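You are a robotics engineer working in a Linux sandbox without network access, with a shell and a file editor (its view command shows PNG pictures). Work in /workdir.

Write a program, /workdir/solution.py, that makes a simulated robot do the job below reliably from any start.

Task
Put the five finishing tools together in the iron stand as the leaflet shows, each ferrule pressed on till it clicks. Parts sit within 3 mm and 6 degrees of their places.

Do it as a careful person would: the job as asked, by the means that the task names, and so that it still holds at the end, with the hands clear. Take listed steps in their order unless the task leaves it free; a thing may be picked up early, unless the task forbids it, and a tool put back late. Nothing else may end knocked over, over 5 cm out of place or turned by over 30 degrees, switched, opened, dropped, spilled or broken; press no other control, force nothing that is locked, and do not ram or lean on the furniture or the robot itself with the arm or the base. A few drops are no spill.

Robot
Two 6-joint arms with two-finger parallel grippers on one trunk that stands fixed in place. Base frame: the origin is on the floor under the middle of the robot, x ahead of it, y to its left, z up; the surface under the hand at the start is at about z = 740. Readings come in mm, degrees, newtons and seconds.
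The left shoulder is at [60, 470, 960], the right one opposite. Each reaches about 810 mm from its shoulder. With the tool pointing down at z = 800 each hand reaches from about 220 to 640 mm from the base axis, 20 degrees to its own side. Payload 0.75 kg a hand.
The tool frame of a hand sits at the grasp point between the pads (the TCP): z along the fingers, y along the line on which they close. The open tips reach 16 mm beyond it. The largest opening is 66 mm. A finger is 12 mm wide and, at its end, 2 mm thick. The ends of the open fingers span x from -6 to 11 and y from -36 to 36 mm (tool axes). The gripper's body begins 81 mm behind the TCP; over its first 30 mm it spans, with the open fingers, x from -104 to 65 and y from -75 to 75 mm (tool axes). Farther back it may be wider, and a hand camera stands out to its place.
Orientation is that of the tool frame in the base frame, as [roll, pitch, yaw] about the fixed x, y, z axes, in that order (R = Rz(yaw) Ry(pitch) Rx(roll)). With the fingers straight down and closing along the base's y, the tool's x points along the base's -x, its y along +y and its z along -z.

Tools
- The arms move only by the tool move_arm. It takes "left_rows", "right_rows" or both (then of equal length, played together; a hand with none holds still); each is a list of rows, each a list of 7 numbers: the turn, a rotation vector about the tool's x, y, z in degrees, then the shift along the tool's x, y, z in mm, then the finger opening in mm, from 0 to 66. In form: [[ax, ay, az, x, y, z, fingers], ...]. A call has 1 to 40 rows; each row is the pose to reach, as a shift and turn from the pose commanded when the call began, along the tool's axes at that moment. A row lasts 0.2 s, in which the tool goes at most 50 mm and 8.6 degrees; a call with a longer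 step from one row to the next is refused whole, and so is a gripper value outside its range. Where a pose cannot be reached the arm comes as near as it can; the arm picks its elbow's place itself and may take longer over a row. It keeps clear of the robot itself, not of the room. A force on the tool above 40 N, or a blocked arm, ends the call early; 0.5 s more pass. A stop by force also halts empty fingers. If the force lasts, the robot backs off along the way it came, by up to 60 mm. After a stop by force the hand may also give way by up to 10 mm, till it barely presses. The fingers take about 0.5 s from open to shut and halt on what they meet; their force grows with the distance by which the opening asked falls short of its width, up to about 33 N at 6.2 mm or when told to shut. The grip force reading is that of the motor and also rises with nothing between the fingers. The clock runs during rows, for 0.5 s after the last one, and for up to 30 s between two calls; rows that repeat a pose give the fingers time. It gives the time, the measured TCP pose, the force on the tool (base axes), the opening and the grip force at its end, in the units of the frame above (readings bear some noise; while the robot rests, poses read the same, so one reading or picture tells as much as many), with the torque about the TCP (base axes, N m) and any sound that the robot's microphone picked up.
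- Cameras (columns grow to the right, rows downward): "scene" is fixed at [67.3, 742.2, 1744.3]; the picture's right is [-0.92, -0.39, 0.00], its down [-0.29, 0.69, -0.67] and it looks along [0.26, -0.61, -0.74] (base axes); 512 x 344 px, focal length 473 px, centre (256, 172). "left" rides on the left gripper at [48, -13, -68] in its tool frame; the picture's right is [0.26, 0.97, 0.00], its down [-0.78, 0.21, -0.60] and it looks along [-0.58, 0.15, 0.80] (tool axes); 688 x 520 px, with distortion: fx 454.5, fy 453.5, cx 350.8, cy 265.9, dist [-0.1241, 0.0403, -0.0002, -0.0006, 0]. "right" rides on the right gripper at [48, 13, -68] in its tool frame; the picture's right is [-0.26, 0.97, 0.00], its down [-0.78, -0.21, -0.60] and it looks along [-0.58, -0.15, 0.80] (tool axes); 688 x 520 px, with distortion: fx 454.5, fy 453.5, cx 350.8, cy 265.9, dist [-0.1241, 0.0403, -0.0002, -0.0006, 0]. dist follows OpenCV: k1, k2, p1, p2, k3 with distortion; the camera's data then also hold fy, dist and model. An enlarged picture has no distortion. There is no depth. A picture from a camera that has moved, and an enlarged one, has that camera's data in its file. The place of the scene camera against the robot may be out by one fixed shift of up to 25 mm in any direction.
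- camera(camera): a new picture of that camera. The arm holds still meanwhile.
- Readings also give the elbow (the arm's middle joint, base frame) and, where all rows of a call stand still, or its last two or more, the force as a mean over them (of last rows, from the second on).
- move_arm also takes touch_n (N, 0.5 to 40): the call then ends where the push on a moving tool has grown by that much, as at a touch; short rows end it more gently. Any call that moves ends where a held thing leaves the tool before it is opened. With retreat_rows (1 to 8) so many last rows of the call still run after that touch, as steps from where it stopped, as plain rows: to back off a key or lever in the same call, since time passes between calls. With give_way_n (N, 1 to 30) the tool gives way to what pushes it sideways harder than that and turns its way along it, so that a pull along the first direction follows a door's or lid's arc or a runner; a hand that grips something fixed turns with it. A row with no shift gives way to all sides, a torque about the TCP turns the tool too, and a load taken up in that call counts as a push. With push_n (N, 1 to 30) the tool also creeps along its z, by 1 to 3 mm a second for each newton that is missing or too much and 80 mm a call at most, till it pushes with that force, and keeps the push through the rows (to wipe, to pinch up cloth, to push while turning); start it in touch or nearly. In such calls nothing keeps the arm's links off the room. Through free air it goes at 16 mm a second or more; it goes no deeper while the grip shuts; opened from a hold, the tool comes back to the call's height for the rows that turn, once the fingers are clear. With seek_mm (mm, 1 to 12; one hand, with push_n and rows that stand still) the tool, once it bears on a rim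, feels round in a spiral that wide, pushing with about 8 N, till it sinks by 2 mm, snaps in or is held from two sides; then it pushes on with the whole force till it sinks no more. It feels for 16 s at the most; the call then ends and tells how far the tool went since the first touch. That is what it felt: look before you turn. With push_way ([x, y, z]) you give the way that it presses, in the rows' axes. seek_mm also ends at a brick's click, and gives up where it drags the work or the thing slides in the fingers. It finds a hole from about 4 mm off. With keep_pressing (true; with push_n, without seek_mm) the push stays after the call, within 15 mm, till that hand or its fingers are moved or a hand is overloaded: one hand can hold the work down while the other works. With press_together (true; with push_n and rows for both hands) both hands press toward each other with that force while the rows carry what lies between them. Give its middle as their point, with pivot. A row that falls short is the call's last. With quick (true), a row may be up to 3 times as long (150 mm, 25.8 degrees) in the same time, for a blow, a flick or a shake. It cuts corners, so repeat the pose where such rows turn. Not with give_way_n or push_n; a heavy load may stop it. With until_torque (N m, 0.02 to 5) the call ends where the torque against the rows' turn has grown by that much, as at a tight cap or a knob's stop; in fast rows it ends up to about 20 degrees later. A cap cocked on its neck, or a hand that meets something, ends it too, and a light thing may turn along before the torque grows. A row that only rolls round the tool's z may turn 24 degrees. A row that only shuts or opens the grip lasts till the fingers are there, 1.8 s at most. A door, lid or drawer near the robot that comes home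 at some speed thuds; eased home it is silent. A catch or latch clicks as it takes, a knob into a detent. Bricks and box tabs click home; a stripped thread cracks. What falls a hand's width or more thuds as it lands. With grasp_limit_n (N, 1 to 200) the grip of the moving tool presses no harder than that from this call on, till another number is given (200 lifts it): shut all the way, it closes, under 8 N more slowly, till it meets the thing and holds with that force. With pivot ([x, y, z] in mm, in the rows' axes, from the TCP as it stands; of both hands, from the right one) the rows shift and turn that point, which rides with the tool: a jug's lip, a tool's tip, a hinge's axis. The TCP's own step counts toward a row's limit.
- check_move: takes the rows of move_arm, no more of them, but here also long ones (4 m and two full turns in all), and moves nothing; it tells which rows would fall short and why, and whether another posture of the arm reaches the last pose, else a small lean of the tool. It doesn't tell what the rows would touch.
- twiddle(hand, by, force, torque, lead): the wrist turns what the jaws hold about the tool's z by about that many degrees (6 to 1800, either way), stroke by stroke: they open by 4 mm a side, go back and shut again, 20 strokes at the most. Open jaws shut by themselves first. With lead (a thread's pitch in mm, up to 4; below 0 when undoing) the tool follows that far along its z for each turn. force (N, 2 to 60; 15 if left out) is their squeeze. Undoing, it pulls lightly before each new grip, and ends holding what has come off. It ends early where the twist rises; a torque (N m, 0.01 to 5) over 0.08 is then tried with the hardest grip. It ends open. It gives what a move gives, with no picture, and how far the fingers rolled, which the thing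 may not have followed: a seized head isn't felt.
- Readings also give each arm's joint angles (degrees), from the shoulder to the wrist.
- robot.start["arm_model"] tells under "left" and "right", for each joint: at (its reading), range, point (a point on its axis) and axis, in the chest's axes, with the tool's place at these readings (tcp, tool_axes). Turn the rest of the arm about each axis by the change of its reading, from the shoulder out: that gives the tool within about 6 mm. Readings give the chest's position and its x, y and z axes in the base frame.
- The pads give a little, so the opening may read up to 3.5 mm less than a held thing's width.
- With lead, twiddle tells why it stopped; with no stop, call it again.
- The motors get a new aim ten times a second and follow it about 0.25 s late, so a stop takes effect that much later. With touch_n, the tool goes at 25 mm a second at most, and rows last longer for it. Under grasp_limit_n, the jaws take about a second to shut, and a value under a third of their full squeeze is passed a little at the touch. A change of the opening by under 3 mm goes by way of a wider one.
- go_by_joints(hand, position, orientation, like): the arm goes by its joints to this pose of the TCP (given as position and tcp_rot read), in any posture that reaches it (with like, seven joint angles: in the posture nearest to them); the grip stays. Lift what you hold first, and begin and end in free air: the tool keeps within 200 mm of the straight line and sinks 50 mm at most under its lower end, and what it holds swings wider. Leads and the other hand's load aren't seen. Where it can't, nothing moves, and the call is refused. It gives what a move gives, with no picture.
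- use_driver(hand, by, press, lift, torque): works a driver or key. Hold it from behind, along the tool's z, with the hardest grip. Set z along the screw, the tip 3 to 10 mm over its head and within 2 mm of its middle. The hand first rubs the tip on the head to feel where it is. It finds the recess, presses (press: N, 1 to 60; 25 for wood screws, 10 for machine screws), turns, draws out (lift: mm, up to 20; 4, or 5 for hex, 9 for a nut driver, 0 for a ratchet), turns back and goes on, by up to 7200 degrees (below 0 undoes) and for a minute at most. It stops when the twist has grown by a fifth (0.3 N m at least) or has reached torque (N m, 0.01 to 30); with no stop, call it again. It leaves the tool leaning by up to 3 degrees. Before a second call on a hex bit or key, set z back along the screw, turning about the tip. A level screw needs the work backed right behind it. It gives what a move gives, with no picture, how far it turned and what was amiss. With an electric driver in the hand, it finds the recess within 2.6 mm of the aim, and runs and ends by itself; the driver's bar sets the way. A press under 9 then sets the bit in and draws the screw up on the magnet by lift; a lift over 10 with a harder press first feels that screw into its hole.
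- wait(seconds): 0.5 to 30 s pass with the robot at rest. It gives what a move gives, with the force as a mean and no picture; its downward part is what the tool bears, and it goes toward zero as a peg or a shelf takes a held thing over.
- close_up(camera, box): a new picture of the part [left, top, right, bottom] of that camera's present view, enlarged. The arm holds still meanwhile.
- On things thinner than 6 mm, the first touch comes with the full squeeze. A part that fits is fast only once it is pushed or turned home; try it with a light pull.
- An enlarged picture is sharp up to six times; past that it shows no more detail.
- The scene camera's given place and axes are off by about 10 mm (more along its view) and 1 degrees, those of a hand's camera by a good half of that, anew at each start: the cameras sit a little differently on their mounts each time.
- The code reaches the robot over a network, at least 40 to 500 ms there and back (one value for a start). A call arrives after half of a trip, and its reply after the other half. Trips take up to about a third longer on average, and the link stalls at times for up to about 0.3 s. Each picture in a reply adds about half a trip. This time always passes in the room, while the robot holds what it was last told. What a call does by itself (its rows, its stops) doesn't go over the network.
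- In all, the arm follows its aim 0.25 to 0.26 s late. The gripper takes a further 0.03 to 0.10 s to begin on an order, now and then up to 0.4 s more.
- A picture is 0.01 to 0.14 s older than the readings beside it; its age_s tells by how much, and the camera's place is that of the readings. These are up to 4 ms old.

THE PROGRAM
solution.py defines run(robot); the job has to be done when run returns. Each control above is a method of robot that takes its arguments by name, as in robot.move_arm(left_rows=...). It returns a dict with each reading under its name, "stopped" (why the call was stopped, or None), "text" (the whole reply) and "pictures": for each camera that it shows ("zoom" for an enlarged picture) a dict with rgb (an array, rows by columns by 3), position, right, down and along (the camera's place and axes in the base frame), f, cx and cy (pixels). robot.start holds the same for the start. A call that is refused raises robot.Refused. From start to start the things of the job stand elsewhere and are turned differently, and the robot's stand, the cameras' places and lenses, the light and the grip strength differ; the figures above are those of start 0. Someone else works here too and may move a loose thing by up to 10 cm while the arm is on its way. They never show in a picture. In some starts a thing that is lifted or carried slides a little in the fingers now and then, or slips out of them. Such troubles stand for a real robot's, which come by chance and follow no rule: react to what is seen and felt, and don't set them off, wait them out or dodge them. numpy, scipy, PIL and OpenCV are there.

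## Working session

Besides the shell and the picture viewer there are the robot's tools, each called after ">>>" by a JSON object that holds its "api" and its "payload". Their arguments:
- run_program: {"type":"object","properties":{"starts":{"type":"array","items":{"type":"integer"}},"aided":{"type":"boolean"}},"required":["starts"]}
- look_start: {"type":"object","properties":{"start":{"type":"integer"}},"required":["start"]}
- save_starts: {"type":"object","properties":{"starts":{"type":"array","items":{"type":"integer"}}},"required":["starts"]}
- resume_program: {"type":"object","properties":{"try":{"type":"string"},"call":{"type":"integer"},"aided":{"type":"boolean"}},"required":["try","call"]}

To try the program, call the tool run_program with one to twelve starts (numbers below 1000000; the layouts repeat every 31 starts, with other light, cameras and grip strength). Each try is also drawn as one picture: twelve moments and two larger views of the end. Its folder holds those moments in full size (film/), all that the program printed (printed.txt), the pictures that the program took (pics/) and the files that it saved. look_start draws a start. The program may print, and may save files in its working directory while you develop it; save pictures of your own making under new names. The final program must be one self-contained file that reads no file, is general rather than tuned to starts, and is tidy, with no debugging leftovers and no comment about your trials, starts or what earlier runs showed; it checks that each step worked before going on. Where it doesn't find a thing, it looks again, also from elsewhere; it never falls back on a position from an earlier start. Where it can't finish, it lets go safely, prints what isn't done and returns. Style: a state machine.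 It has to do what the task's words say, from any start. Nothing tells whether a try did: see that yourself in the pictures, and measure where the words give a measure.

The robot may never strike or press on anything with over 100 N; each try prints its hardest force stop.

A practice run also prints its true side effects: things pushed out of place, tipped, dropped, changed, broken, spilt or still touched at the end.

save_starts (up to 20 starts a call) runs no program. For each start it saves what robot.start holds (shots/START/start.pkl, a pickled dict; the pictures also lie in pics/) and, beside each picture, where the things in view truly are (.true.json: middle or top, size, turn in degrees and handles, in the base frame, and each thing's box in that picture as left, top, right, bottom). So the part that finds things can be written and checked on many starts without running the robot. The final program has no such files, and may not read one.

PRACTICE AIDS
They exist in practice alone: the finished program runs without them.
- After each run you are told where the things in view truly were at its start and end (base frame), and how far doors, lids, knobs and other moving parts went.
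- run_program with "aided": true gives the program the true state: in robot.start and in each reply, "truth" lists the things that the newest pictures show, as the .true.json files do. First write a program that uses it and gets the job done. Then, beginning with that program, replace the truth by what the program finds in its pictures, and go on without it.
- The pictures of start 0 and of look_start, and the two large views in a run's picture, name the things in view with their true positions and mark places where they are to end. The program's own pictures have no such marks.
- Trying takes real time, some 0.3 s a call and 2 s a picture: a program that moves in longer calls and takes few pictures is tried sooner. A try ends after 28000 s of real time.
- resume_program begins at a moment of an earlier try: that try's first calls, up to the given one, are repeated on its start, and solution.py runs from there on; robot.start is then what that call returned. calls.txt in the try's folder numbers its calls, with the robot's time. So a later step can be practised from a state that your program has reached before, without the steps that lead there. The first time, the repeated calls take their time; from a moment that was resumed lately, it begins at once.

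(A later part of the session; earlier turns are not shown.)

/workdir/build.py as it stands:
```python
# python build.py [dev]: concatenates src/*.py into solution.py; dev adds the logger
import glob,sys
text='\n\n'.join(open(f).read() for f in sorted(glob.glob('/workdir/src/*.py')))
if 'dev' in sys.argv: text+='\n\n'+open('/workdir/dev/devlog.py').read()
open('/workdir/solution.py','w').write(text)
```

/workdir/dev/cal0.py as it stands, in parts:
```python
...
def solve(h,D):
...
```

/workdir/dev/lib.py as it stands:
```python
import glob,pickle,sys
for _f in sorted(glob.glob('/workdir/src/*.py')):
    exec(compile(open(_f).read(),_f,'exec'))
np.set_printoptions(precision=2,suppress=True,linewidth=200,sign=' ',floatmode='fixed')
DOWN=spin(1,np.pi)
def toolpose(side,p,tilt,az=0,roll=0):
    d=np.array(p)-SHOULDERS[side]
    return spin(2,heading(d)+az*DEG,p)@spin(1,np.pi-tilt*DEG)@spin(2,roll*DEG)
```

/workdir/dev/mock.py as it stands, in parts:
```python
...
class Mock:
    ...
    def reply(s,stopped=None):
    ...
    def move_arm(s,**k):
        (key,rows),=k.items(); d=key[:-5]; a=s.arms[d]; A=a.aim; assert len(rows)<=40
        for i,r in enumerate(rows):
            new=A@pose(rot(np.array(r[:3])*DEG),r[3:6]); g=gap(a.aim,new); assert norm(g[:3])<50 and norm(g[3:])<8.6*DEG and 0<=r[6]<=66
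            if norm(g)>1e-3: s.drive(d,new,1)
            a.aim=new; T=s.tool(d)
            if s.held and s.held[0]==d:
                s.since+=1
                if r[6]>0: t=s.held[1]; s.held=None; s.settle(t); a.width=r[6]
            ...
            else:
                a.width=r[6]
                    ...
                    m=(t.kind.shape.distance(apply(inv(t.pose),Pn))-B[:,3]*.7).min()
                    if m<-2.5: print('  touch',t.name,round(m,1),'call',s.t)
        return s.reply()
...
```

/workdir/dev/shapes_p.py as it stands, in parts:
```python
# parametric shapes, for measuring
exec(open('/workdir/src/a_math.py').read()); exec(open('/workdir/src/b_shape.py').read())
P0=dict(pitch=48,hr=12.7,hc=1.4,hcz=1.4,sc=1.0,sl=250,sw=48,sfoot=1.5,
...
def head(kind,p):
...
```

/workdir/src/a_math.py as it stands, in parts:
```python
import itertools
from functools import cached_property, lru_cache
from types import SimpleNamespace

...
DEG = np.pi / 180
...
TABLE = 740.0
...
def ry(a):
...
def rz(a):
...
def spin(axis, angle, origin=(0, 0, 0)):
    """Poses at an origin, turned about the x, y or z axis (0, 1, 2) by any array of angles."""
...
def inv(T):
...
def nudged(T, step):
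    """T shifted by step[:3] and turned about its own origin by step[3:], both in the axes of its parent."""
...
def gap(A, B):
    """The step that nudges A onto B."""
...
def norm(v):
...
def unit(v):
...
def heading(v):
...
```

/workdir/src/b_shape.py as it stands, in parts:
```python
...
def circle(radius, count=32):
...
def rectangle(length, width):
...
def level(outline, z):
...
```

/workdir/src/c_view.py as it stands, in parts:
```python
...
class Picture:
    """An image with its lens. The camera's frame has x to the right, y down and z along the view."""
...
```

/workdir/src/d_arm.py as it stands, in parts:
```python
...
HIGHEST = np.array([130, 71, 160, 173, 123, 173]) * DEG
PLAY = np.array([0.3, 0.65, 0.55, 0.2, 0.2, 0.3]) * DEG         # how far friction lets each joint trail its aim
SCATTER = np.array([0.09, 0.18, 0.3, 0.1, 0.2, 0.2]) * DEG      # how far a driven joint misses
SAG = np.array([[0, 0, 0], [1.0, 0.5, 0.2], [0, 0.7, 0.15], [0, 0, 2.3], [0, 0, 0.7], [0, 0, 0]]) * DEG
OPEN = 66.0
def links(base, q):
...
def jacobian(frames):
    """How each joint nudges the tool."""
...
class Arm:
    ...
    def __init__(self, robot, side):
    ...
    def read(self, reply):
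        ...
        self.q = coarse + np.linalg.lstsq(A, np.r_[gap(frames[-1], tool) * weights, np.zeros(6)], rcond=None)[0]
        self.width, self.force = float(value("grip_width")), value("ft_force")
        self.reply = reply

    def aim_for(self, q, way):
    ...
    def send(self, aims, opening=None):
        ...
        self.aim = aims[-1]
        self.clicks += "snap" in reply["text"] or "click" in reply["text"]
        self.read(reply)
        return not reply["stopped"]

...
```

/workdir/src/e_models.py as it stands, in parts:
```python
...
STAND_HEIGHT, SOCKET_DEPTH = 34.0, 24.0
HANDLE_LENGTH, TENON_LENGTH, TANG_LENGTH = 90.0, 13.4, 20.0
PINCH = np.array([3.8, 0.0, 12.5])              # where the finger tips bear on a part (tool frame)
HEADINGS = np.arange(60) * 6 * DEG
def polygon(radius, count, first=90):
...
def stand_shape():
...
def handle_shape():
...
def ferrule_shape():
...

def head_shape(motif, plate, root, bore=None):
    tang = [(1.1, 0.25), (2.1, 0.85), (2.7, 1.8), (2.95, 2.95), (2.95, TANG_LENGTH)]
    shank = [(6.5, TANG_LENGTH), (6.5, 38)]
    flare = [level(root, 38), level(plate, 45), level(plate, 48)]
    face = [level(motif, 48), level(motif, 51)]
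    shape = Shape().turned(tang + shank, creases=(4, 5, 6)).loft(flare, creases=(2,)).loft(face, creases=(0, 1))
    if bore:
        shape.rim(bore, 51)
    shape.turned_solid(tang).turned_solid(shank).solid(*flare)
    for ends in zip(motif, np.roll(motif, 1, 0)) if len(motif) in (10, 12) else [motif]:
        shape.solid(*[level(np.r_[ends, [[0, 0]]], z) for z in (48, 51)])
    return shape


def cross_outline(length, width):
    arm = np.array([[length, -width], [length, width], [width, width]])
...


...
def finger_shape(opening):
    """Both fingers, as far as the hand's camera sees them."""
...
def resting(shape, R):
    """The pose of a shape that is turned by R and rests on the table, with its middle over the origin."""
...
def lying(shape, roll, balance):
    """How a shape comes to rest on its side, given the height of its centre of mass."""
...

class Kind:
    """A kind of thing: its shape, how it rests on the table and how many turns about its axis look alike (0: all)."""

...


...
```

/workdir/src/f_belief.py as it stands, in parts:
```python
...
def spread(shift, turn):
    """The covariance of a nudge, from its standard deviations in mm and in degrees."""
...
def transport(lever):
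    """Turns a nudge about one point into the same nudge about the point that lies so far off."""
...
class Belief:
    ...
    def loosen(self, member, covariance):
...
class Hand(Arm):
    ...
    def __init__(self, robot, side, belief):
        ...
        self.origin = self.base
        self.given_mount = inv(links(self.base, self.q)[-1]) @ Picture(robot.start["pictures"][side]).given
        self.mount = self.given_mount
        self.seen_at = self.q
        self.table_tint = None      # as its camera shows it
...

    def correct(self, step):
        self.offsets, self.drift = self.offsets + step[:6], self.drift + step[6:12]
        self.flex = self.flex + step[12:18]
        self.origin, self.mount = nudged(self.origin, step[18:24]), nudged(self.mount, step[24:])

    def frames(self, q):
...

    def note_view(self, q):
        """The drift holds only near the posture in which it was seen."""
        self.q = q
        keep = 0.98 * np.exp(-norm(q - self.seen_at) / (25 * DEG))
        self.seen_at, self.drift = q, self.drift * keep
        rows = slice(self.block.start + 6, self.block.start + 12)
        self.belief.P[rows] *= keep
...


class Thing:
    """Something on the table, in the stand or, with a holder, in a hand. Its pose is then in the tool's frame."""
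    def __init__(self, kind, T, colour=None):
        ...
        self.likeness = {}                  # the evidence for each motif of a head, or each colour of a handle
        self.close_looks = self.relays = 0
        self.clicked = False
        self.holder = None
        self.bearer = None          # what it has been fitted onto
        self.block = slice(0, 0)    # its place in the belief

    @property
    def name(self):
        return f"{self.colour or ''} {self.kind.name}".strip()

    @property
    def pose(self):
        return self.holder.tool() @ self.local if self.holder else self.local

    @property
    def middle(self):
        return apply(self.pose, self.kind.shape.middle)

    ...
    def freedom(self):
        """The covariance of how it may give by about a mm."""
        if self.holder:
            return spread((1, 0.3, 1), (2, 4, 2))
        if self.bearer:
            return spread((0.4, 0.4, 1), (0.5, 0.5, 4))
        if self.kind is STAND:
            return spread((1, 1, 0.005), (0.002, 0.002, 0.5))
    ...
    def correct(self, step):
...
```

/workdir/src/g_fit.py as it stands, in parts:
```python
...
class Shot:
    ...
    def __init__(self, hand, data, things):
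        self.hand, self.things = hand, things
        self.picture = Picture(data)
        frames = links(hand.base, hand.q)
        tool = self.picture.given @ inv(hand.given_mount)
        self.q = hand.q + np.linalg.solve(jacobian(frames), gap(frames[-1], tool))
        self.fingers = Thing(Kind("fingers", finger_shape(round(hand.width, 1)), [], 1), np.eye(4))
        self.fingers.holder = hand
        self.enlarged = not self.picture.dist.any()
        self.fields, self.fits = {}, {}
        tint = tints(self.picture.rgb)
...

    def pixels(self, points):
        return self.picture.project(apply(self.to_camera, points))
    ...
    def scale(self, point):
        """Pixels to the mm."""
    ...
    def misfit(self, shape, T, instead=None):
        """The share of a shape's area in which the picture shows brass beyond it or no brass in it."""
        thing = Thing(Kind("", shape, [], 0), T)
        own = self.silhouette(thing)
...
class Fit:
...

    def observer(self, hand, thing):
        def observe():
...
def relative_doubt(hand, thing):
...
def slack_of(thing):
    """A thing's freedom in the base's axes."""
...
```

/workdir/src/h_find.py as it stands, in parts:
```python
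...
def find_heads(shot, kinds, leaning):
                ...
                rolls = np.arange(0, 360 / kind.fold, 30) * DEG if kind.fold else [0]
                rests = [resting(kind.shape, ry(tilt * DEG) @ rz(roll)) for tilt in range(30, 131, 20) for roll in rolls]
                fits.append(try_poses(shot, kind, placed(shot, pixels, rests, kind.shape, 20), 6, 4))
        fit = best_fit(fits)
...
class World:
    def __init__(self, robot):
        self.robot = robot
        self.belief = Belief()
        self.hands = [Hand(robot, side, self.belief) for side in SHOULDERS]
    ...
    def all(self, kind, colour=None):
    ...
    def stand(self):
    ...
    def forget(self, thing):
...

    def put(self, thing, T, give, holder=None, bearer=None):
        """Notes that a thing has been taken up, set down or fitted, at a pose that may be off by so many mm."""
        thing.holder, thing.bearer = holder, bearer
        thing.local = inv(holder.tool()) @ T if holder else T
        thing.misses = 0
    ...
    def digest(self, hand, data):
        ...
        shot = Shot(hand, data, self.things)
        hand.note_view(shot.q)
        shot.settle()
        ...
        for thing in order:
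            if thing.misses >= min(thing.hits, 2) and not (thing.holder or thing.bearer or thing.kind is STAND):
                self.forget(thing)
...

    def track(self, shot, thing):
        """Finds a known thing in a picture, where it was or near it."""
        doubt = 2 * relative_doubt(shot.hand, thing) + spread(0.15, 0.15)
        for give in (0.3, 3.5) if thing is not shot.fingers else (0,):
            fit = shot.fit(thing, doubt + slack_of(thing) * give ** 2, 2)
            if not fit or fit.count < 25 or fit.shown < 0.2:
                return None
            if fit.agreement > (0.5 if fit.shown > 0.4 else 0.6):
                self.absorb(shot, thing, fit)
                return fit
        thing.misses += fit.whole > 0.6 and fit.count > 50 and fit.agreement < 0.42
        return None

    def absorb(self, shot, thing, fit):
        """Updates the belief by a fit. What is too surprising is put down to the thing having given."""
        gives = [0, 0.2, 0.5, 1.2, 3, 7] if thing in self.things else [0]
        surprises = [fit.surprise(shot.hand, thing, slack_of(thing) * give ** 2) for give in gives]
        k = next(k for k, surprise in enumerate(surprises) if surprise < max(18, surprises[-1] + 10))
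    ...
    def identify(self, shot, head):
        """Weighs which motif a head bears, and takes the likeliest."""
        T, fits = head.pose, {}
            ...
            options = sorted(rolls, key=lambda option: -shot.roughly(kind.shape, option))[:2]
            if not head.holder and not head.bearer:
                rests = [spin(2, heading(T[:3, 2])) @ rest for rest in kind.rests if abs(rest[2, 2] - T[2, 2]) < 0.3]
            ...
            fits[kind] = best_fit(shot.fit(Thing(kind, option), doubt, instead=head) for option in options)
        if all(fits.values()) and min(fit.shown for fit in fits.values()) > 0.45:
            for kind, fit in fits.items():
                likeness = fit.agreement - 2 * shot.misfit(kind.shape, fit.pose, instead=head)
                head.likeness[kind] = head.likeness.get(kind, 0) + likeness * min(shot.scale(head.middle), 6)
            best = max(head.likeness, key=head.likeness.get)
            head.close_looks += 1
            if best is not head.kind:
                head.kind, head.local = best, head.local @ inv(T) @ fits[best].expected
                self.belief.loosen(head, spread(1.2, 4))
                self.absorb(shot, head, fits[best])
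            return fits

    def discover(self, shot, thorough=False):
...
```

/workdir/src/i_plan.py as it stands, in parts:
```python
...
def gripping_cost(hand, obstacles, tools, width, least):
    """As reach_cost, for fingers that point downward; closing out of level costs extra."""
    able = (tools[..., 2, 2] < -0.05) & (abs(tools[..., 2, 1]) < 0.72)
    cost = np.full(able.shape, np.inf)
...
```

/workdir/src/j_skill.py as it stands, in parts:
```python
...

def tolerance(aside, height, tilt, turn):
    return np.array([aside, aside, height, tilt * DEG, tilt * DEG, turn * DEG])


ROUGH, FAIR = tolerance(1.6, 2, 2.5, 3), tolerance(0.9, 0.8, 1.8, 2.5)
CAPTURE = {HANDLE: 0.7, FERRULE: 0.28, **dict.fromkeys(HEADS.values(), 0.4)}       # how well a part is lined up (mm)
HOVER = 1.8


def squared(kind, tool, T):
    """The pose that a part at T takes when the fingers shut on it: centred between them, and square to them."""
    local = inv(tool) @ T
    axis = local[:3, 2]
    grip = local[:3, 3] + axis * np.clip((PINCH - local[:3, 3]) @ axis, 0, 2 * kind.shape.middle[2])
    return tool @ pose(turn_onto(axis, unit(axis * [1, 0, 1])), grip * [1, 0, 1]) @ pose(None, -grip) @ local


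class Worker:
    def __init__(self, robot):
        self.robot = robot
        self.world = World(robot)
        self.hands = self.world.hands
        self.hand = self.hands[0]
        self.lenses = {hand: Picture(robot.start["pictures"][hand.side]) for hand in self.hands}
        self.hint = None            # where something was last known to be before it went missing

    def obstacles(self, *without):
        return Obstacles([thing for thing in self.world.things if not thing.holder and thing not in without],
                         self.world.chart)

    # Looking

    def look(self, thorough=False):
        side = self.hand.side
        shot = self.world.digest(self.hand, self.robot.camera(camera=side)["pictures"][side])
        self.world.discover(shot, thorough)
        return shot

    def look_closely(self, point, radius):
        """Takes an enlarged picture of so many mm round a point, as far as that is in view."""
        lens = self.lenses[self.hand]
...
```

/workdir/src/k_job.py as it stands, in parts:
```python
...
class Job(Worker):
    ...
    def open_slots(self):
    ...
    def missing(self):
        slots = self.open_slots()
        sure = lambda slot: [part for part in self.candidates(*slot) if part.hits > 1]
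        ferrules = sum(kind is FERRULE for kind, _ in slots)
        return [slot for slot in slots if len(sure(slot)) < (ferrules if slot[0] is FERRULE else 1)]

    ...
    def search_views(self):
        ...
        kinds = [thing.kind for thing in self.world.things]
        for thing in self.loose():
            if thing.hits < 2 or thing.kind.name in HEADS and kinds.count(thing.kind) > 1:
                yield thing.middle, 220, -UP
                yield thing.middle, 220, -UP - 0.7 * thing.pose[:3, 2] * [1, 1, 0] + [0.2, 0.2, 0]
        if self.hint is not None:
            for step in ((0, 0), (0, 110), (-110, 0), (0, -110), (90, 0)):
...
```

```bash
cd /workdir && grep -l seek_mm runs/*/calls.txt | head; python - <<'EOF'
import re
def sub(path, old, new, count=1):
    s=open(path).read(); assert s.count(old)>=1,(path,old); assert count!=1 or s.count(old)==1,(path,old,s.count(old))
    open(path,'w').write(s.replace(old,new))
# ---- arm
p='src/d_arm.py'
sub(p,'''PLAY = np.array([0.3, 0.65, 0.55, 0.2, 0.2, 0.3]) * DEG         # how far friction lets each joint trail its aim
SCATTER = np.array([0.09, 0.18, 0.3, 0.1, 0.2, 0.2]) * DEG      # how far a driven joint misses
''','''PLAY = np.array([0.3, 0.75, 0.42, 0.15, 0.17, 0.25]) * DEG          # how far friction lets each joint trail its aim
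SCATTER = np.array([0.08, 0.12, 0.25, 0.08, 0.05, 0.1]) * DEG       # how much more a joint misses when it is driven
''')
sub(p,'''        self.reply = reply
''','''        self.clicks += any(sound in reply["text"] for sound in ("snap", "click"))
''')
sub(p,'''        self.clicks += "snap" in reply["text"] or "click" in reply["text"]
''','')
sub(p,'''        self.width, self.force = float(value("grip_width")), value("ft_force")''','''        self.width = float(value("grip_width"))''')
# ---- models
p='src/e_models.py'
sub(p,'''def head_shape(motif, plate, root, bore=None):
    tang = [(1.1, 0.25), (2.1, 0.85), (2.7, 1.8), (2.95, 2.95), (2.95, TANG_LENGTH)]
    shank = [(6.5, TANG_LENGTH), (6.5, 38)]
    flare = [level(root, 38), level(plate, 45), level(plate, 48)]
    face = [level(motif, 48), level(motif, 51)]
''','''def head_shape(motif, plate, bore=None):
    tang = [(1.1, 0.25), (2.1, 0.85), (2.7, 1.8), (2.95, 2.95), (2.95, TANG_LENGTH)]
    shank = [(6.5, TANG_LENGTH), (6.5, 38.1)]
    root = polygon(6.5, len(plate), heading(plate[0] + plate[1]) / DEG - 180 / len(plate))
    flare = [level(root, 38.1), level(plate, 45), level(plate, 48)]
    face = [level(motif, 48), level(motif, 51.1)]
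''')
sub(p,'''        shape.rim(bore, 51)''','''        shape.rim(bore, 51.1)''')
sub(p,'''for z in (48, 51)])''','''for z in (48, 51.1)])''')
sub(p,'''def cross_outline(length, width):''','''def blunted(outline, cut):
    ends = [outline + cut * unit(np.roll(outline, way, 0) - outline) for way in (1, -1)]
    return np.stack(ends, 1).reshape(-1, 2)


def star_outline(outer, inner):
    return np.stack([polygon(outer, 5), polygon(inner, 5, 126)], 1).reshape(-1, 2)


def cross_outline(length, width):''')
s=open(p).read(); i=s.index('class Kind:')
s=s[:i]+'''def tolerance(aside, height, tilt, turn):
    return np.array([aside, aside, height, tilt * DEG, tilt * DEG, turn * DEG])


@dataclass(eq=False)
class Kind:
    name: str
    shape: Shape
    rests: list = ()                # the poses in which it rests on the table, the usual one first
    fold: int = 1                   # how many turns about its axis look alike; 0 for all


@dataclass(eq=False, kw_only=True)
class Part(Kind):
    grip: float                     # the height at which the fingers take it
    width: float                    # its width there
    grip_tolerance: np.ndarray
    lean_range: np.ndarray          # the angles between the fingers and its axis at which it can be held
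    leans: np.ndarray               # those at which it can be fitted
    seat: float                     # the height of its place on its bearer
    depth: float                    # how deep the two engage
    safe_depth: float               # from which depth on it may be let go
    capture: float                  # how far off the middle it still goes in

    def __post_init__(self):
        self.natural_lean = np.arccos(self.rests[0][2, 2])
        self.most_askew = 0.6 if self.natural_lean else 0.35
        self.grasps = self.grasp(*np.meshgrid(self.leans, [0, np.pi], HEADINGS, indexing="ij"))

    def grasp(self, lean, roll, around):
        """Tool poses in the part's frame. Rolled by 0 the camera is below the fingers, by pi above them."""
        tools = spin(2, around) @ spin(1, np.pi - lean) @ spin(2, roll) @ pose(None, -PINCH)
        tools[..., 2, 3] += self.grip - np.clip(self.leans[0] - lean, 0, 0.3) * 17      # steep ones shun a flare
        return tools


def head_kind(name, fold, rolls, *outlines):
    shape = head_shape(*outlines)
    return Part(name, shape, [lying(shape, roll, 34) for roll in rolls] + [resting(shape, ry(np.pi))], fold,
                grip=29, width=13, grip_tolerance=tolerance(1.1, 0.8, 2.2, 3),
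                lean_range=np.array([42, 140]) * DEG, leans=np.arange(63, 92, 7) * DEG,
                seat=HANDLE_LENGTH - TANG_LENGTH, depth=TANG_LENGTH, safe_depth=12, capture=1.3)


def round_kind(name, shape, **details):
    return Part(name, shape, [resting(shape, np.eye(3)), resting(shape, ry(np.pi / 2))], 0, **details)


STAND = Kind("stand", stand_shape(), [pose(None, (0, 0, TABLE))])
HANDLE = round_kind("handle", handle_shape(), grip=56, width=23.5, grip_tolerance=tolerance(1.6, 2, 3, 4),
                    lean_range=np.array([0, 84]) * DEG, leans=np.arange(0, 81, 8) * DEG,
                    seat=STAND_HEIGHT - SOCKET_DEPTH, depth=SOCKET_DEPTH, safe_depth=14, capture=2.4)
FERRULE = round_kind("ferrule", ferrule_shape(), grip=8.5, width=19.7, grip_tolerance=tolerance(1.1, 1, 2.2, 5),
                     lean_range=np.array([0, 74]) * DEG, leans=np.arange(0, 71, 7) * DEG,
                     seat=HANDLE_LENGTH - TENON_LENGTH, depth=TENON_LENGTH, safe_depth=4, capture=0.75)
HEADS = {kind.name: kind for kind in (
    head_kind("star", 5, [90], star_outline(13, 5.55), blunted(polygon(14.4, 5), 0.7)),
    head_kind("ring", 0, [0], circle(11.7), circle(12.5), 7.0),
    head_kind("bar", 2, [90], rectangle(30, 6.2), rectangle(32, 7.4)),
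    head_kind("cross", 4, [0, 45], cross_outline(12, 3), np.delete(cross_outline(13, 3.7), [2, 5, 8, 11], 0)),
    head_kind("triangle", 3, [90], polygon(13.5, 3), blunted(polygon(15.2, 3), 0.8)))}
'''
open(p,'w').write(s)
sub('src/a_math.py','import itertools\n','import itertools\nfrom dataclasses import dataclass\n')
# ---- belief
p='src/f_belief.py'
sub(p,'''        self.given_mount = inv(links(self.base, self.q)[-1]) @ Picture(robot.start["pictures"][side]).given
        self.mount = self.given_mount
''','''        self.lens = Picture(robot.start["pictures"][side])
        self.mount = inv(links(self.base, self.q)[-1]) @ self.lens.given
''')
sub(p,'''    def note_view(self, q):
        """The drift holds only near the posture in which it was seen."""
        self.q = q
        keep = 0.98 * np.exp(-norm(q - self.seen_at) / (25 * DEG))
        self.seen_at, self.drift = q, self.drift * keep
''','''    def note_view(self):
        """The drift holds only near the posture in which it was seen."""
        keep = 0.98 * np.exp(-norm(self.q - self.seen_at) / (25 * DEG))
        self.seen_at, self.drift = self.q, self.drift * keep
''')
sub(p,'''        self.close_looks = self.relays = 0
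        self.clicked = False
        self.holder = None
        self.bearer = None          # what it has been fitted onto
        self.block = slice(0, 0)    # its place in the belief
''','''        self.close_looks = self.relays = self.troubles = 0
        self.clicked = False
        self.holder = None
        self.fitted = False
        self.block = slice(0, 0)            # its place in the belief
''')
sub(p,'''            return spread((1, 0.3, 1), (2, 4, 2))
        if self.bearer:
            return spread((0.4, 0.4, 1), (0.5, 0.5, 4))
''','''            lever = transport(self.local[:3, 3] - PINCH)
            return lever @ spread((1, 0.3, 1), (1.5, 3.5, 1.5)) @ lever.T
        if self.fitted:
            return spread((0.3, 0.3, 0.25), (0.15, 0.15, 3))
''')
sub(p,'''    def correct(self, step):
        self.local = nudged(self.local, step)
''','''    def correct(self, step):
        axis = self.local[:3, 2]
        idle = axis * (axis @ step[3:]) * (self.kind.fold == 0)       # a round thing's spin cannot be seen
        self.local = nudged(self.local, step - np.r_[0, 0, 0, idle])
''')
sub(p,'''    @property
    def pose(self):''','''    @property
    def loose(self):
        return not (self.holder or self.fitted or self.kind is STAND)

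    @property
    def pose(self):''')
# ---- fit
p='src/g_fit.py'
sub(p,'''        self.hand, self.things = hand, things
        self.picture = Picture(data)
        frames = links(hand.base, hand.q)
        tool = self.picture.given @ inv(hand.given_mount)
        self.q = hand.q + np.linalg.solve(jacobian(frames), gap(frames[-1], tool))
        self.fingers = Thing(Kind("fingers", finger_shape(round(hand.width, 1)), [], 1), np.eye(4))
        self.fingers.holder = hand
        self.enlarged = not self.picture.dist.any()
''','''        self.hand, self.q, self.things = hand, hand.q, things
        self.picture = Picture(data)
        self.fingers = Thing(Kind("fingers", finger_shape(round(hand.width, 1))), np.eye(4))
        self.fingers.holder = hand
''')
sub(p,'''    def pixels(self, points):''','''    def shed(self):
        """Frees the memory that only fitting needs."""
        self.picture, self.fields = Picture(self.picture.data), {}
        return self

    def pixels(self, points):''')
sub(p,'Thing(Kind("", shape, [], 0), T)','Thing(Kind("trial", shape), T)')
# ---- world
p='src/h_find.py'
sub(p,'''    def put(self, thing, T, give, holder=None, bearer=None):
        """Notes that a thing has been taken up, set down or fitted, at a pose that may be off by so many mm."""
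        thing.holder, thing.bearer = holder, bearer
''','''    def put(self, thing, T, give, holder=None, fitted=False):
        """Notes that a thing has been taken up, set down or fitted, at a pose that may be off by so much freedom."""
        thing.holder, thing.fitted = holder, fitted
''')
sub(p,'hand.note_view(shot.q)','hand.note_view()')
sub(p,'''and not (thing.holder or thing.bearer or thing.kind is STAND):''','and thing.loose:')
s=open(p).read(); i=s.index('    def track(self'); j=s.index('    def absorb(self')
s=s[:i]+'''    def track(self, shot, thing):
        """Finds a known thing in a picture where it was, or else near it if it fits clearly better there."""
        doubt = 2 * relative_doubt(shot.hand, thing) + spread(0.15, 0.15)
        fit = shot.fit(thing, doubt + slack_of(thing) * 0.3 ** 2, 2)
        if not fit or not fit.telling:
            return None
        for give in () if thing is shot.fingers else (3.5, 7) if thing.holder else (3.5,):
            wider = None if fit.good else shot.fit(thing, doubt + slack_of(thing) * give ** 2, 2)
            if wider and wider.good and wider.agreement > fit.agreement + 0.1:
                fit = wider
        if fit.good or thing.holder and fit.agreement > 0.4:
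            self.absorb(shot, thing, fit)
            return fit
        thing.misses += fit.whole > 0.6 and fit.count > 50 and fit.agreement < 0.42
        return None

'''+s[j:]
open(p,'w').write(s)
sub(p,'''            if not head.holder and not head.bearer:''','''            if head.loose:''')
sub(p,'''        if all(fits.values()) and min(fit.shown for fit in fits.values()) > 0.45:
            for kind, fit in fits.items():
                likeness = fit.agreement - 2 * shot.misfit(kind.shape, fit.pose, instead=head)
                head.likeness[kind] = head.likeness.get(kind, 0) + likeness * min(shot.scale(head.middle), 6)
            best = max(head.likeness, key=head.likeness.get)
            head.close_looks += 1
            if best is not head.kind:
                head.kind, head.local = best, head.local @ inv(T) @ fits[best].expected
                self.belief.loosen(head, spread(1.2, 4))
                self.absorb(shot, head, fits[best])
            return fits
''','''        if not all(fit and fit.shown > 0.45 for fit in fits.values()):
            return
        if max(fit.agreement for fit in fits.values()) < 0.45:
            if not head.close_looks and head.loose:
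                self.forget(head)
            return
        for kind, fit in fits.items():
            likeness = fit.agreement - 2 * shot.misfit(kind.shape, fit.pose, instead=head)
            head.likeness[kind] = head.likeness.get(kind, 0) + likeness * min(shot.scale(head.middle), 6)
        best = max(head.likeness, key=head.likeness.get)
        head.close_looks += 1
        if best is not head.kind:
            head.kind, head.local = best, head.local @ inv(T) @ fits[best].expected
            self.belief.loosen(head, spread(1.2, 4))
            self.absorb(shot, head, fits[best])
''')
sub(p,'''        """Weighs which motif a head bears, and takes the likeliest."""''','''        """Weighs which motif a head bears and takes the likeliest. What looks like none of them is no head."""''')
sub(p,'''                rests = [resting(kind.shape, ry(tilt * DEG) @ rz(roll)) for tilt in range(30, 131, 20) for roll in rolls]
''','''                tilts = np.arange(30, 131, 20) * DEG
                rests = [resting(kind.shape, ry(tilt) @ rz(roll)) for tilt in tilts for roll in rolls]
''')
sub(p,'''    def __init__(self, robot):
        self.robot = robot
        self.belief = Belief()''','''    def __init__(self, robot):
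        self.belief = Belief()''')
sub('src/g_fit.py','''    def observer(self, hand, thing):''','''    @property
    def telling(self):
        """Whether enough of the shape would show to judge by."""
        return self.count >= 25 and self.shown >= 0.2

    @property
    def good(self):
        return self.telling and self.agreement > (0.5 if self.shown > 0.4 else 0.6)

    def observer(self, hand, thing):''')
sub('src/i_plan.py','''    """As reach_cost, for fingers that point downward; closing out of level costs extra."""
    able = (tools[..., 2, 2] < -0.05) &''','''    """As reach_cost, for fingers that do not point upward; closing out of level costs extra."""
    able = (tools[..., 2, 2] < 0.15) &''')
EOF
grep -n "bearer" src/*.py
```

```text
src/e_models.py:143:    seat: float                     # the height of its place on its bearer
src/j_skill.py:177:            if kind.name in HEADS and not stations and not part.bearer and not self.study(part):
src/j_skill.py:192:    def let_go(self, T, give, bearer=None):
src/j_skill.py:196:        self.world.put(part, T, give, bearer=bearer)
src/k_job.py:45:    def bearer(self, kind, k):
src/k_job.py:53:        handle = self.bearer(kind, k).pose
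src/k_job.py:57:        return [thing for thing in self.world.things if thing.kind is not STAND and not thing.bearer]
src/k_job.py:266:        self.let_go(T, 1.5, self.bearer(*self.slot))
src/k_job.py:305:        obstacles = self.obstacles(part, self.bearer(*slot)) if part.kind is not HANDLE else self.obstacles(part)
```

```bash
cd /workdir && for s in 0 9; do grep -A3 "FIT the" runs/019_start$s/log.txt | grep " pic" | awk 'NR<=24' | cut -c1-140 | grep wide | head -12; done; echo; awk '/FIT the red tool.s handle/{f=1} f' tmp/mock0/log.txt | head -8 | cut -c1-160; cat tmp/m0.txt | awk '{print $2,$5}' | uniq -c | head -30; grep -n "^\[4[5-7][0-9] " tmp/mock0/log.txt | cut -c1-170
```

```text
[59 t102 c24]  pic28 wide l stan:0.94/0.0 red*:0.67/1.1
[102 t150 c27]  pic35 wide l stan:0.65/0.3 yell*:0.73/1.0 red^:0.79/1.0 ferr:0.86/0.1
[162 t227 c40]  pic46 wide l stan:0.60/0.1 blue:0.84/0.0 yell^:0.74/0.6 gree*:0.63/1.2 ferr:0.91/0.0
[208 t282 c45]  pic53 wide l blue*:0.82/1.3 gree^:0.79/0.4 ferr:0.66/0.0
[247 t334 c50]  pic60 wide r stan:0.73/0.0 blue^:0.72/1.0 whit*:0.51/0.7
[292 t397 c53]  pic67 wide l stan:0.78/0.1 red^:0.86/0.2 cros:0.81/0.1 ferr*:0.90/1.6 ferr:0.78/0.0
[383 t493 c59]  pic79 wide l stan:0.61/0.5 yell^:0.72/0.2 gree^:0.77/0.8 ferr*:0.89/1.7 ferr:0.91/0.0 ferr:0.61/0.0
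[577 t659 c66]  pic97 wide l stan:0.74/0.0 blue^:0.78/0.3 whit^:0.71/0.5 gree^:0.76/0.8 ferr*:0.86/2.8
[1116 t1083 c80]  pic142 wide l stan:0.78/0.0 blue^:0.76/0.0 whit^:0.73/0.1 ferr*:0.85/2.0
[1228 t1200 c84]  pic154 wide r stan:0.87/0.0 blue^:0.77/0.2 whit^:0.80/0.1 ferr^:0.94/0.4 ferr*:0.88/1.6
[1295 t1271 c90]  pic164 wide r red^:0.86/0.2 star*:0.66/1.0 ferr^:0.93/0.2
[1388 t1372 c100]  pic177 wide l star^:0.76/0.0 ring*:0.73/2.2
[126 t195 c33]  pic39 wide l stan:0.78/0.0 red*:0.61/1.2
[697 t613 c49]  pic93 wide l stan:0.84/0.0 red*:0.56/4.7
[792 t700 c56]  pic105 wide l stan:0.62/0.7 yell*:0.67/0.3 red^:0.80/0.6 star:0.82/0.2
[841 t755 c61]  pic112 wide l stan:0.61/0.0 gree*:0.64/1.2 yell^:0.83/0.6 star:0.82/0.1 ferr:0.54/0.4
[910 t842 c74]  pic122 wide l gree^:0.82/0.6 yell^:0.91/0.1 blue*:0.57/1.9
[959 t912 c79]  pic131 wide r stan:0.74/0.4 blue^:0.82/1.4 whit*:0.86/1.5 tria:0.80/0.6 bar:0.81/0.2 ferr:0.91/0.0
[1012 t979 c82]  pic138 wide l stan:0.82/0.0 red^:0.76/0.7 ferr*:0.84/2.5
[1610 t1427 c94]  pic181 wide l stan:0.83/0.0 red^:0.85/0.0 ferr*:0.83/2.1
[1988 t1731 c105]  pic214 wide l stan:0.85/0.4 gree^:0.74/0.3 yell^:0.74/1.2 red^:0.70/0.4 blue^:0.71/0.1 whit^:0.76/0.5 bar:0.80/1.1 ferr^:
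[2040 t1788 c109]  pic223 wide l stan:0.84/0.1 gree^:0.63/0.6 blue^:0.88/0.4 tria:0.78/0.3 bar:0.53/0.5 star:0.77/0.1 ferr*:0.83/3.2
[2636 t2245 c120]  pic267 wide l stan:0.79/0.4 gree^:0.81/0.1 red^:0.79/0.0 blue^:0.79/0.4 whit^:0.72/0.3 bar:0.82/0.2 star:0.72/0.0 ferr^:0
[3238 t2696 c132]  pic311 wide l stan:0.83/0.2 gree^:0.81/0.2 blue^:0.76/0.2 whit^:0.72/0.1 bar:0.84/0.0 star:0.67/0.0 ferr^:0.96/0.1 ferr*:

[64 t64 c20] FIT the red tool's handle
[66 t66 c20]  pic31 wide l red*:0.92/0.2 ferr:0.87/0.0
[66 t66 c20] MISHAP fit the stand is not to be seen
[66 t66 c20] RECOVER 
[68 t68 c20] WEIGH_UP 
[69 t69 c20]  pic32 wide l blue:0.99/0.0 red*:0.91/0.4 stan:0.51/1.3
[69 t69 c20]   turn cost 0.0 lean 20 cant 0 pinch at [-0.7  0.5 54.2]
[69 t69 c20] FIT the red tool's handle
      2 cross 329
      1 cross 461
      8 cross 463
      1 cross 464
      6 cross 466
      1 cross 467
      1 cross 468
      1 cross 469
      1 cross 470
      1 cross 471
      2 cross 472
      5 cross 473
      7 cross 474
      4 cross 476
      2 cross 719
      1 calls 0,
349:[450 t450 c56]   press 5.0 went 3.3 [ 0.2  0.1 -5.8  1.2 -1.0 -0.5] F [0.0 0.0 0.0]
350:[451 t451 c56]   press 5.0 went 0.4 [-0.4 -0.4 -5.4  1.0 -0.5 -0.9] F [0.0 0.0 0.0]
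351:[452 t452 c56] HEARD heard: snap
352:[452 t452 c56]   press 7.0 went 5.9 [-0.0 -0.0  0.5  1.3 -0.8 -0.9] F [0.0 0.0 0.0]
353:[453 t453 c56] RELEASE depth 13.9
354:[458 t458 c56] CHECK 
355:[459 t459 c56]  pic106 wide r stan:0.80/0.0 whit^:0.92/0.0 blue^:0.73/0.0 tria:0.82/0.1 cros:0.94/0.0 ferr^:0.95/0.1
356:[460 t460 c56]  pic107 zoom r stan:0.99/0.0 whit^:0.94/0.0 blue^:0.71/0.0 gree^:0.92/0.0 ferr^:0.96/0.1
357:[460 t460 c56]   fault the blue tool's ferrule None [-0.0  0.0  0.1] tilt 0.1
358:[460 t460 c56] CHOOSE 
359:[460 t460 c57] PICK ferrule[369.6 218.8 746.7] left cost 1.6 lean 35f cant 0 slot
360:[463 t463 c57]  pic108 wide l cros:0.86/0.0 ring:0.87/0.0 ferr:0.92/0.0
361:[466 t466 c57]  pic109 wide l cros:0.81/0.0 ferr:0.90/0.0
362:[471 t471 c58]   steer 0.6 4 [-0.3  0.3 -0.5  0.6 -1.1 -3.2]
363:[473 t473 c58]   width 18.2
364:[475 t475 c58] WEIGH_UP 
365:[476 t476 c58]  pic110 wide l ferr*:0.86/0.0
366:[476 t476 c58]   turn cost 1.1 lean 35f cant -0 pinch at [ 0.1 -0.7  8.8]
367:[476 t476 c58] FIT the white tool's ferrule
368:[478 t478 c58]  pic111 wide l whit^:0.86/0.0 ferr*:0.85/0.3
```

```bash
cd /workdir && python - <<'EOF'
def sub(path, old, new):
    s=open(path).read(); assert s.count(old)==1,(path,old,s.count(old))
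    open(path,'w').write(s.replace(old,new))
p='src/k_job.py'
sub(p,'''        for thing in self.loose() + world.all(STAND) * (not self.fitted):
            if thing.misses > 1:
                world.forget(thing)
        if not self.shots:
            return self.survey
        return self.find_stand if not world.stand_known else self.check if self.slot in self.fitted else self.choose
''','''        for thing in self.loose():
            if thing.misses > 1:
                world.forget(thing)
        return self.check if self.slot in self.fitted else self.choose if self.shots else self.survey
''')
sub(p,'''        slots = self.open_slots()
        if not slots:
            return self.review
''','''        world, slots = self.world, self.open_slots()
        if not slots:
            return self.review
        if world.stand and world.stand.misses > 1 and not self.fitted:
            world.forget(world.stand)
        if not world.stand_known:
            return self.find_stand
''')
sub(p,'''            if part.kind is not HANDLE and part.certain and part not in self.reachable:
                stays = [thing for thing in self.world.things if thing.kind is not HANDLE and thing is not part]''','''            if part.kind is not HANDLE and part.certain and part not in self.reachable:
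                stays = [thing for thing in self.world.things if thing.kind is not HANDLE and thing is not part]''')
sub('dev/mock.py',"if m<-2.5:","if m<-2.5 and norm(Pn-t.middle).min()<t.kind.shape.radius+25:")
sub('dev/snap.py',"        return None\n_blank","        return None\n_blank")
EOF
free -m; python build.py dev; export OMP_NUM_THREADS=1; cat > dev/mocks.sh <<'EOF'
#!/bin/bash
# usage: mocks.sh L1 L2 ... (two at a time)
cd /workdir; export OMP_NUM_THREADS=1
printf "%s\n" "$@" | xargs -P2 -I{} sh -c 'timeout 900 python dev/mock.py {} > tmp/m{}.txt 2>&1'
for k in "$@"; do echo "== $k: $(grep -c touch tmp/m$k.txt) touches; $(grep -v touch tmp/m$k.txt | cut -c1-400)"; grep -h "MISHAP\|CRASH\|END \|Error\|RELAY\|SEARCH\|CAPPED" tmp/mock$k/log.txt | grep -v MEND | cut -c1-110; done
EOF
chmod +x dev/mocks.sh; dev/mocks.sh 18 19 27 17 11 23
```

```text
               total        used        free      shared  buff/cache   available
Mem:            3987         366        3457          13         394        3621
Swap:              0           0           0
== 18: 3 touches; Not done: the white tool's triangle
18 calls 821 red[-100, 0, 10] star[-100, 0, 80] yellow[-50, 0, 10] ring[-50, 0, 80] green[0, 0, 10] bar[0, 0, 80] blue[50, 0, 10] cross[50, 0, 80] white[100, 0, 10] triangle[104, 51, 6] ferrule[-100, 0, 87] ferrule[0, 0, 87] ferrule[-50, 0, 87] ferrule[100, 0, 87] ferrule[50, 0, 87]
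[57 t57 c18] RELAY 
[157 t157 c28] MISHAP fit the stand is not to be seen
[162 t162 c29] MISHAP fit the stand is not to be seen
[165 t165 c30] RELAY 
[821 t821 c85] END real 1 min, rss 226 MB
== 19: 42 touches; Not done: the white tool's triangle
19 calls 743 red[-100, 0, 10] star[-100, 0, 80] yellow[-50, 0, 10] ring[-50, 0, 80] green[0, 0, 10] bar[0, 0, 80] blue[50, 0, 10] cross[50, 0, 80] white[100, 0, 10] triangle[144, 65, 6] ferrule[50, 0, 87] ferrule[-50, 0, 87] ferrule[-100, 0, 87] ferrule[0, 0, 87] ferrule[100, 0, 87]
[60 t60 c19] RELAY 
[743 t743 c78] END real 1 min, rss 210 MB
== 27: 5 touches; 27 calls 1014 red[-100, 0, 10] star[-100, 0, 80] yellow[-50, 0, 10] ring[-50, 0, 80] green[0, 0, 10] bar[0, 0, 80] blue[50, 0, 10] cross[50, 0, 80] white[100, 0, 10] triangle[100, 0, 80] ferrule[0, 0, 87] ferrule[-100, 0, 87] ferrule[-50, 0, 87] ferrule[100, 0, 87] ferrule[50, 0, 87]
[51 t51 c16] RELAY 
[85 t85 c18] RELAY 
[114 t114 c21] RELAY 
[142 t142 c27] MISHAP fit the stand is not to be seen
[147 t147 c27] MISHAP fit the stand is not to be seen
[150 t150 c27] RELAY 
[189 t189 c34] MISHAP fit the stand is not to be seen
[194 t194 c35] MISHAP fit the stand is not to be seen
[197 t197 c35] RELAY 
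[230 t230 c39] MISHAP fit the stand is not to be seen
[235 t235 c40] MISHAP fit the stand is not to be seen
[238 t238 c40] RELAY 
[266 t266 c44] MISHAP fit the stand is not to be seen
[271 t271 c45] MISHAP fit the stand is not to be seen
[274 t274 c45] RELAY 
[303 t303 c49] MISHAP fit the stand is not to be seen
[308 t308 c50] MISHAP fit the stand is not to be seen
[311 t311 c50] RELAY 
[798 t798 c93] RELAY 
[1014 t1014 c119] END real 2 min, rss 228 MB
== 17: 23 touches; 17 calls 838 red[-100, 0, 10] star[-100, 0, 80] yellow[-50, 0, 10] ring[-50, 0, 80] green[0, 0, 10] bar[0, 0, 80] blue[50, 0, 10] cross[50, 0, 80] white[100, 0, 10] triangle[100, 0, 80] ferrule[50, 0, 87] ferrule[-100, 0, 87] ferrule[100, 0, 87] ferrule[0, 0, 87] ferrule[-50, 0, 87]
[42 t42 c14] SEARCH ["the red tool's handle"]
[63 t63 c20] MISHAP fit the stand is not to be seen
[69 t69 c21] MISHAP fit the stand is not to be seen
[72 t72 c21] RELAY 
[106 t106 c25] MISHAP fit the stand is not to be seen
[111 t111 c26] MISHAP fit the stand is not to be seen
[114 t114 c26] RELAY 
[142 t142 c29] MISHAP fit the stand is not to be seen
[539 t539 c59] RELAY 
[838 t838 c91] END real 2 min, rss 222 MB
== 11: 0 touches; Not done: the red tool's handle, the yellow tool's handle, the green tool's handle, the blue tool's handle, the white tool's handle, the red tool's ferrule, the yellow tool's ferrule, the green tool's ferrule, the blue tool's ferrule, the white tool's ferrule, the red tool's star, the yellow tool's ring, the green tool's bar, the blue tool's cross, the white tool's triangle
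11 calls 943 red[69, 218, 0] star[-110, 424, 3] yellow[124, 89, 0] ring[-39, 371, 2] green[-14, 62, 0] bar[95, 273, 6] blue[145, -122, 0] cross[50, 433, 3] white[71, -123, 0] triangle[-19, 183, 6] ferrule[-85, 66, 0] ferrule[-44, 105, 0] ferrule[17, -65, 0] ferrule[-96, 128, 0] ferrule[3, 114, 0]
[65 t65 c21] MISHAP fit the stand is not to be seen
[70 t70 c21] MISHAP fit the stand is not to be seen
[73 t73 c22] RELAY 
[109 t109 c27] MISHAP fit the stand is not to be seen
[114 t114 c28] MISHAP fit the stand is not to be seen
[117 t117 c28] RELAY 
[153 t153 c34] MISHAP fit the stand is not to be seen
[158 t158 c34] MISHAP fit the stand is not to be seen
[161 t161 c35] RELAY 
[195 t195 c40] MISHAP fit the stand is not to be seen
[200 t200 c41] MISHAP fit the stand is not to be seen
[203 t203 c41] RELAY 
[239 t239 c47] MISHAP fit the stand is not to be seen
[244 t244 c47] MISHAP fit the stand is not to be seen
[247 t247 c48] RELAY 
[281 t281 c53] MISHAP fit the stand is not to be seen
[286 t286 c54] MISHAP fit the stand is not to be seen
[289 t289 c54] RELAY 
[326 t326 c60] MISHAP fit the stand is not to be seen
[331 t331 c60] MISHAP fit the stand is not to be seen
[334 t334 c61] RELAY 
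[370 t370 c66] MISHAP fit the stand is not to be seen
[375 t375 c67] MISHAP fit the stand is not to be seen
[378 t378 c67] RELAY 
[413 t413 c73] MISHAP fit the stand is not to be seen
[418 t418 c73] MISHAP fit the stand is not to be seen
[421 t421 c74] RELAY 
[458 t458 c79] MISHAP fit the stand is not to be seen
[463 t463 c79] MISHAP fit the stand is not to be seen
[466 t466 c79] RELAY 
[500 t500 c84] MISHAP fit the stand is not to be seen
[505 t505 c85] MISHAP fit the stand is not to be seen
[508 t508 c85] RELAY 
[544 t544 c90] MISHAP fit the stand is not to be seen
[549 t549 c91] MISHAP fit the stand is not to be seen
[552 t552 c91] RELAY 
[586 t586 c96] MISHAP fit the stand is not to be seen
[591 t591 c97] MISHAP fit the stand is not to be seen
[594 t594 c97] RELAY 
[630 t630 c103] MISHAP fit the stand is not to be seen
[635 t635 c103] MISHAP fit the stand is not to be seen
[638 t638 c104] RELAY 
[672 t672 c109] MISHAP fit the stand is not to be seen
[677 t677 c110] MISHAP fit the stand is not to be seen
[680 t680 c110] RELAY 
[714 t714 c116] MISHAP fit the stand is not to be seen
[719 t719 c116] MISHAP fit the stand is not to be seen
[722 t722 c116] RELAY 
[758 t758 c121] MISHAP fit the stand is not to be seen
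[763 t763 c122] MISHAP fit the stand is not to be seen
[766 t766 c122] RELAY 
[799 t799 c127] MISHAP fit the stand is not to be seen
[804 t804 c128] MISHAP fit the stand is not to be seen
[807 t807 c128] RELAY 
[839 t839 c134] MISHAP fit the stand is not to be seen
[844 t844 c135] MISHAP fit the stand is not to be seen
[847 t847 c135] RELAY 
[883 t883 c140] MISHAP fit the stand is not to be seen
[888 t888 c141] MISHAP fit the stand is not to be seen
[891 t891 c141] RELAY 
[930 t930 c147] MISHAP fit the stand is not to be seen
[930 t930 c147] RELAY 
[943 t943 c149] END real 2 min, rss 230 MB
== 23: 32 touches; Not done: the white tool's triangle
23 calls 1071 red[-100, 0, 10] star[-100, 0, 80] yellow[-50, 0, 10] ring[-50, 0, 80] green[0, 0, 10] bar[0, 0, 80] blue[50, 0, 10] cross[50, 0, 80] white[100, 0, 10] triangle[107, -20, 6] ferrule[-50, 0, 87] ferrule[-100, 0, 87] ferrule[50, 0, 87] ferrule[100, 0, 87] ferrule[0, 0, 87]
[61 t61 c19] MISHAP fit the stand is not to be seen
[66 t66 c20] MISHAP fit the stand is not to be seen
[69 t69 c20] RELAY 
[193 t193 c33] MISHAP fit the stand is not to be seen
[951 t951 c95] SEARCH ["the white tool's triangle"]
[990 t990 c106] SEARCH ["the white tool's triangle"]
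[1030 t1030 c116] SEARCH ["the white tool's triangle"]
[1071 t1071 c126] END real 2 min, rss 267 MB
```

```bash
cd /workdir && grep -v " pic\| steer" tmp/mock23/log.txt | awk '/PICK triangle/{f=1} f' | head -30 | cut -c1-140; grep touch tmp/m23.txt | awk '{print $2,$5}' | uniq -c | tr '\n' ';'; echo;  grep touch tmp/m19.txt | awk '{print $2,$5}' | uniq -c | tr '\n' ';'; echo; grep touch tmp/m17.txt | awk '{print $2,$5}' | uniq -c | tr '\n' ';'; echo; cat dev/feas.py
```

```text
[867 t867 c86] PICK triangle[ 354.4 -237.5  750.1] right cost 7.5 lean 87 cant 0 slot
[870 t870 c87]   ident triangle [ 354.4 -237.5  750.1] 3 | 9.2 7.9 8.0 7.7 13.8
[882 t882 c87]   width 11.5
[884 t884 c87] WEIGH_UP 
[885 t885 c87]   ident triangle [ 357.8 -236.1  787.3] 4 | 13.5 11.6 10.7 11.5 19.0
[885 t885 c87]   turn cost 3.2 lean 87 cant -0 pinch at [-0.0  0.1 29.3]
[885 t885 c87] FIT the white tool's triangle
[893 t893 c88]   dip [-0.6 -1.0 -0.2]
[894 t894 c88]   press 3.5 went -0.0 [-0.7  0.2  0.2  1.2 -0.1  1.6] F [0.0 0.0 0.0]
[895 t895 c88]   lift [ 0.7 -0.8  2.0]
[900 t900 c88]   dip [-0.2  0.1 -4.4]
[900 t900 c88] SEAT depth 4.4
[901 t901 c88]   press 5.0 went 6.3 [-0.0 -0.0 -9.2  0.9  0.7  1.9] F [0.0 0.0 0.0]
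[902 t902 c88]   press 5.0 went 3.2 [-0.3 -0.2 -6.0  0.0  0.3  0.3] F [0.0 0.0 0.0]
[903 t903 c88]   press 5.0 went 2.2 [ 0.0 -0.2 -3.8 -0.4  0.7  0.4] F [0.0 0.0 0.0]
[904 t904 c88]   press 5.0 went 4.0 [ 0.2 -0.2  0.2  1.3  0.6  0.5] F [0.0 0.0 0.0]
[905 t905 c88]   press 2.5 went -0.0 [ 0.0 -0.1  0.2  1.2  0.5  0.9] F [0.0 0.0 0.0]
[906 t906 c88] RELEASE depth 20.2
[911 t911 c88] CHECK 
[913 t913 c89]   fault the white tool's triangle turned [-0.1  0.1 -0.2] tilt 0.1 yaw -4.0
[913 t913 c89] MEND the white tool's triangle
[925 t925 c90]   width 11.5
[932 t932 c91] SEAT depth 19.9
[933 t933 c91]   press 2.6 went 0.0 [ 0.1  1.7 -0.0 -2.8 -1.1  0.6] F [0.0 0.0 0.0]
[934 t934 c91] RELEASE depth 20.0
[939 t939 c91] CHECK 
[951 t951 c95]   forget triangle [241.3 -75.7 845.7]
[951 t951 c95] CHOOSE 
[951 t951 c95] SEARCH ["the white tool's triangle"]
[990 t990 c106] CHOOSE 
      4 cross 887;      1 cross 888;      1 cross 889;      1 cross 899;      1 cross 900;      1 cross 901;      1 cross 902;      1 cross 903;      1 cross 904;      1 cross 905;      1 cross 906;      2 cross 907;      5 cross 908;      6 cross 909;      4 cross 910;      1 cross 913;
      5 star 62;      1 star 63;      1 star 64;      1 star 65;      1 star 66;      2 star 67;      5 star 68;      5 star 69;      5 cross 396;      5 cross 398;      1 cross 399;      1 cross 400;      1 cross 401;      1 cross 402;      2 cross 403;      5 cross 404;
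      1 cross 350;      1 cross 809;      1 cross 810;      1 cross 811;      1 cross 812;      1 cross 813;      1 cross 814;      1 cross 815;      2 cross 816;      5 cross 817;      6 cross 818;      2 cross 819;
from lib import *
import time
class FakeRobot:
    def __init__(s,k): s.start=pickle.load(open(f'/workdir/shots/{k}/start.pkl','rb'))
L=pickle.load(open('/workdir/dev/layouts.pkl','rb'))
def truth_things(objs):
    out=[]
    for o in objs:
        n=o['name']; c=np.array(o['centre']); y=o['yaw']*DEG
        if 'stand' in n: out.append(Thing(STAND,pose(rz(y),[*c[:2],TABLE])))
        elif 'handle' in n: out.append(Thing(HANDLE,pose(None,[*c[:2],TABLE]),n.split()[0]))
        elif n=='ferrule': out.append(Thing(FERRULE,pose(None,[*c[:2],TABLE])))
        elif 'head' in n:
            k=HEADS[n.split()[0]]
            R=rz(y-np.pi/2)@ry(o['tilt']*DEG)@rz(np.pi/2)
            T=resting(k.shape,R); T[:2,3]+=c[:2]; out.append(Thing(k,T))
    return out


def describe(r,T):
    if r.hand is None: return '**none**'
    g=r.grasp; lean=np.arccos(-g[2,2])/DEG; flip=g[2,0]>0
    return f"{r.hand.side[0]}{lean:.0f}{'f' if flip else ''}:{r.cost:.1f}"+(f'c{np.arcsin(g[2,1])/DEG:.0f}' if abs(g[2,1])>.01 else '')+(f's{np.arcsin(abs((T@g)[2,1]))/DEG:.0f}' if abs((T@g)[2,1])>.25 else '')
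if __name__=='__main__':
    B=Belief(); R=FakeRobot(0); hands=[Hand(R,s,B) for s in SHOULDERS]; Z=np.zeros(MAP_SIZE,np.uint8)
    for i in map(int,sys.argv[1:]) if sys.argv[1:] else range(31):
        things=truth_things(L[i]); st=things[0]; t0=time.time(); out=[]
        wall=max(max(t.middle[0] for t in things)+45,620)
        fer=[t for t in things if t.kind is FERRULE]
        jobs=[(next(t for t in things if t.colour==c),k,10) for k,(c,h) in enumerate(TOOLS)]+[(t,k,86.6) for k,t in enumerate(sorted(fer,key=lambda t:(inv(st.pose)@t.pose)[0,3]))]+[(next(t for t in things if t.kind.name==h),k,80) for k,(c,h) in enumerate(TOOLS)]
        for t,k,z in jobs:
            goal=st.pose@pose(None,[SOCKETS[k],0,z])
            O=Obstacles([u for u in things if u is not t],Z,wall); N=O
            fits=[fitting_costs(h,O,t.kind,goal) for h in hands]
            r=Pick(hands,O,t.kind,t.pose,fits,8); txt=describe(r,t.pose)
            if r.cost>14:
                N=Obstacles([u for u in things if u is not t and u.kind is not HANDLE and u.pose[2,3]<770],Z,wall)
                for least in(.5,-2,-5):
                    r=Pick(hands,N,t.kind,t.pose,fits,8,least,10000)
                    if r.hand: break
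                txt+=f'[early {least} {t.name} '+describe(r,t.pose)+']'
            if r.hand:
                g=r.grasp.copy(); p=apply(g,PINCH); g[:3,:3]=turn_onto(g[:3,1],unit(g[:3,1]*[1,1,0]))@g[:3,:3]; g[:3,3]+=p-apply(g,PINCH)
                c=gripping_cost(r.hand,O,alike(t.kind,goal)@g,t.kind.width,.5).min()
                if c>7:
                    c2,rest=plan_relay(hands,r.hand,N,O,t.kind,g,fits); txt+=f'R{c2:.1f}'
                if r.cost>7 or c>7: out.append(txt)
            else: out.append(txt)
            t.local=goal
        print(i,' '.join(out),f'{time.time()-t0:.0f}s',flush=True)
```

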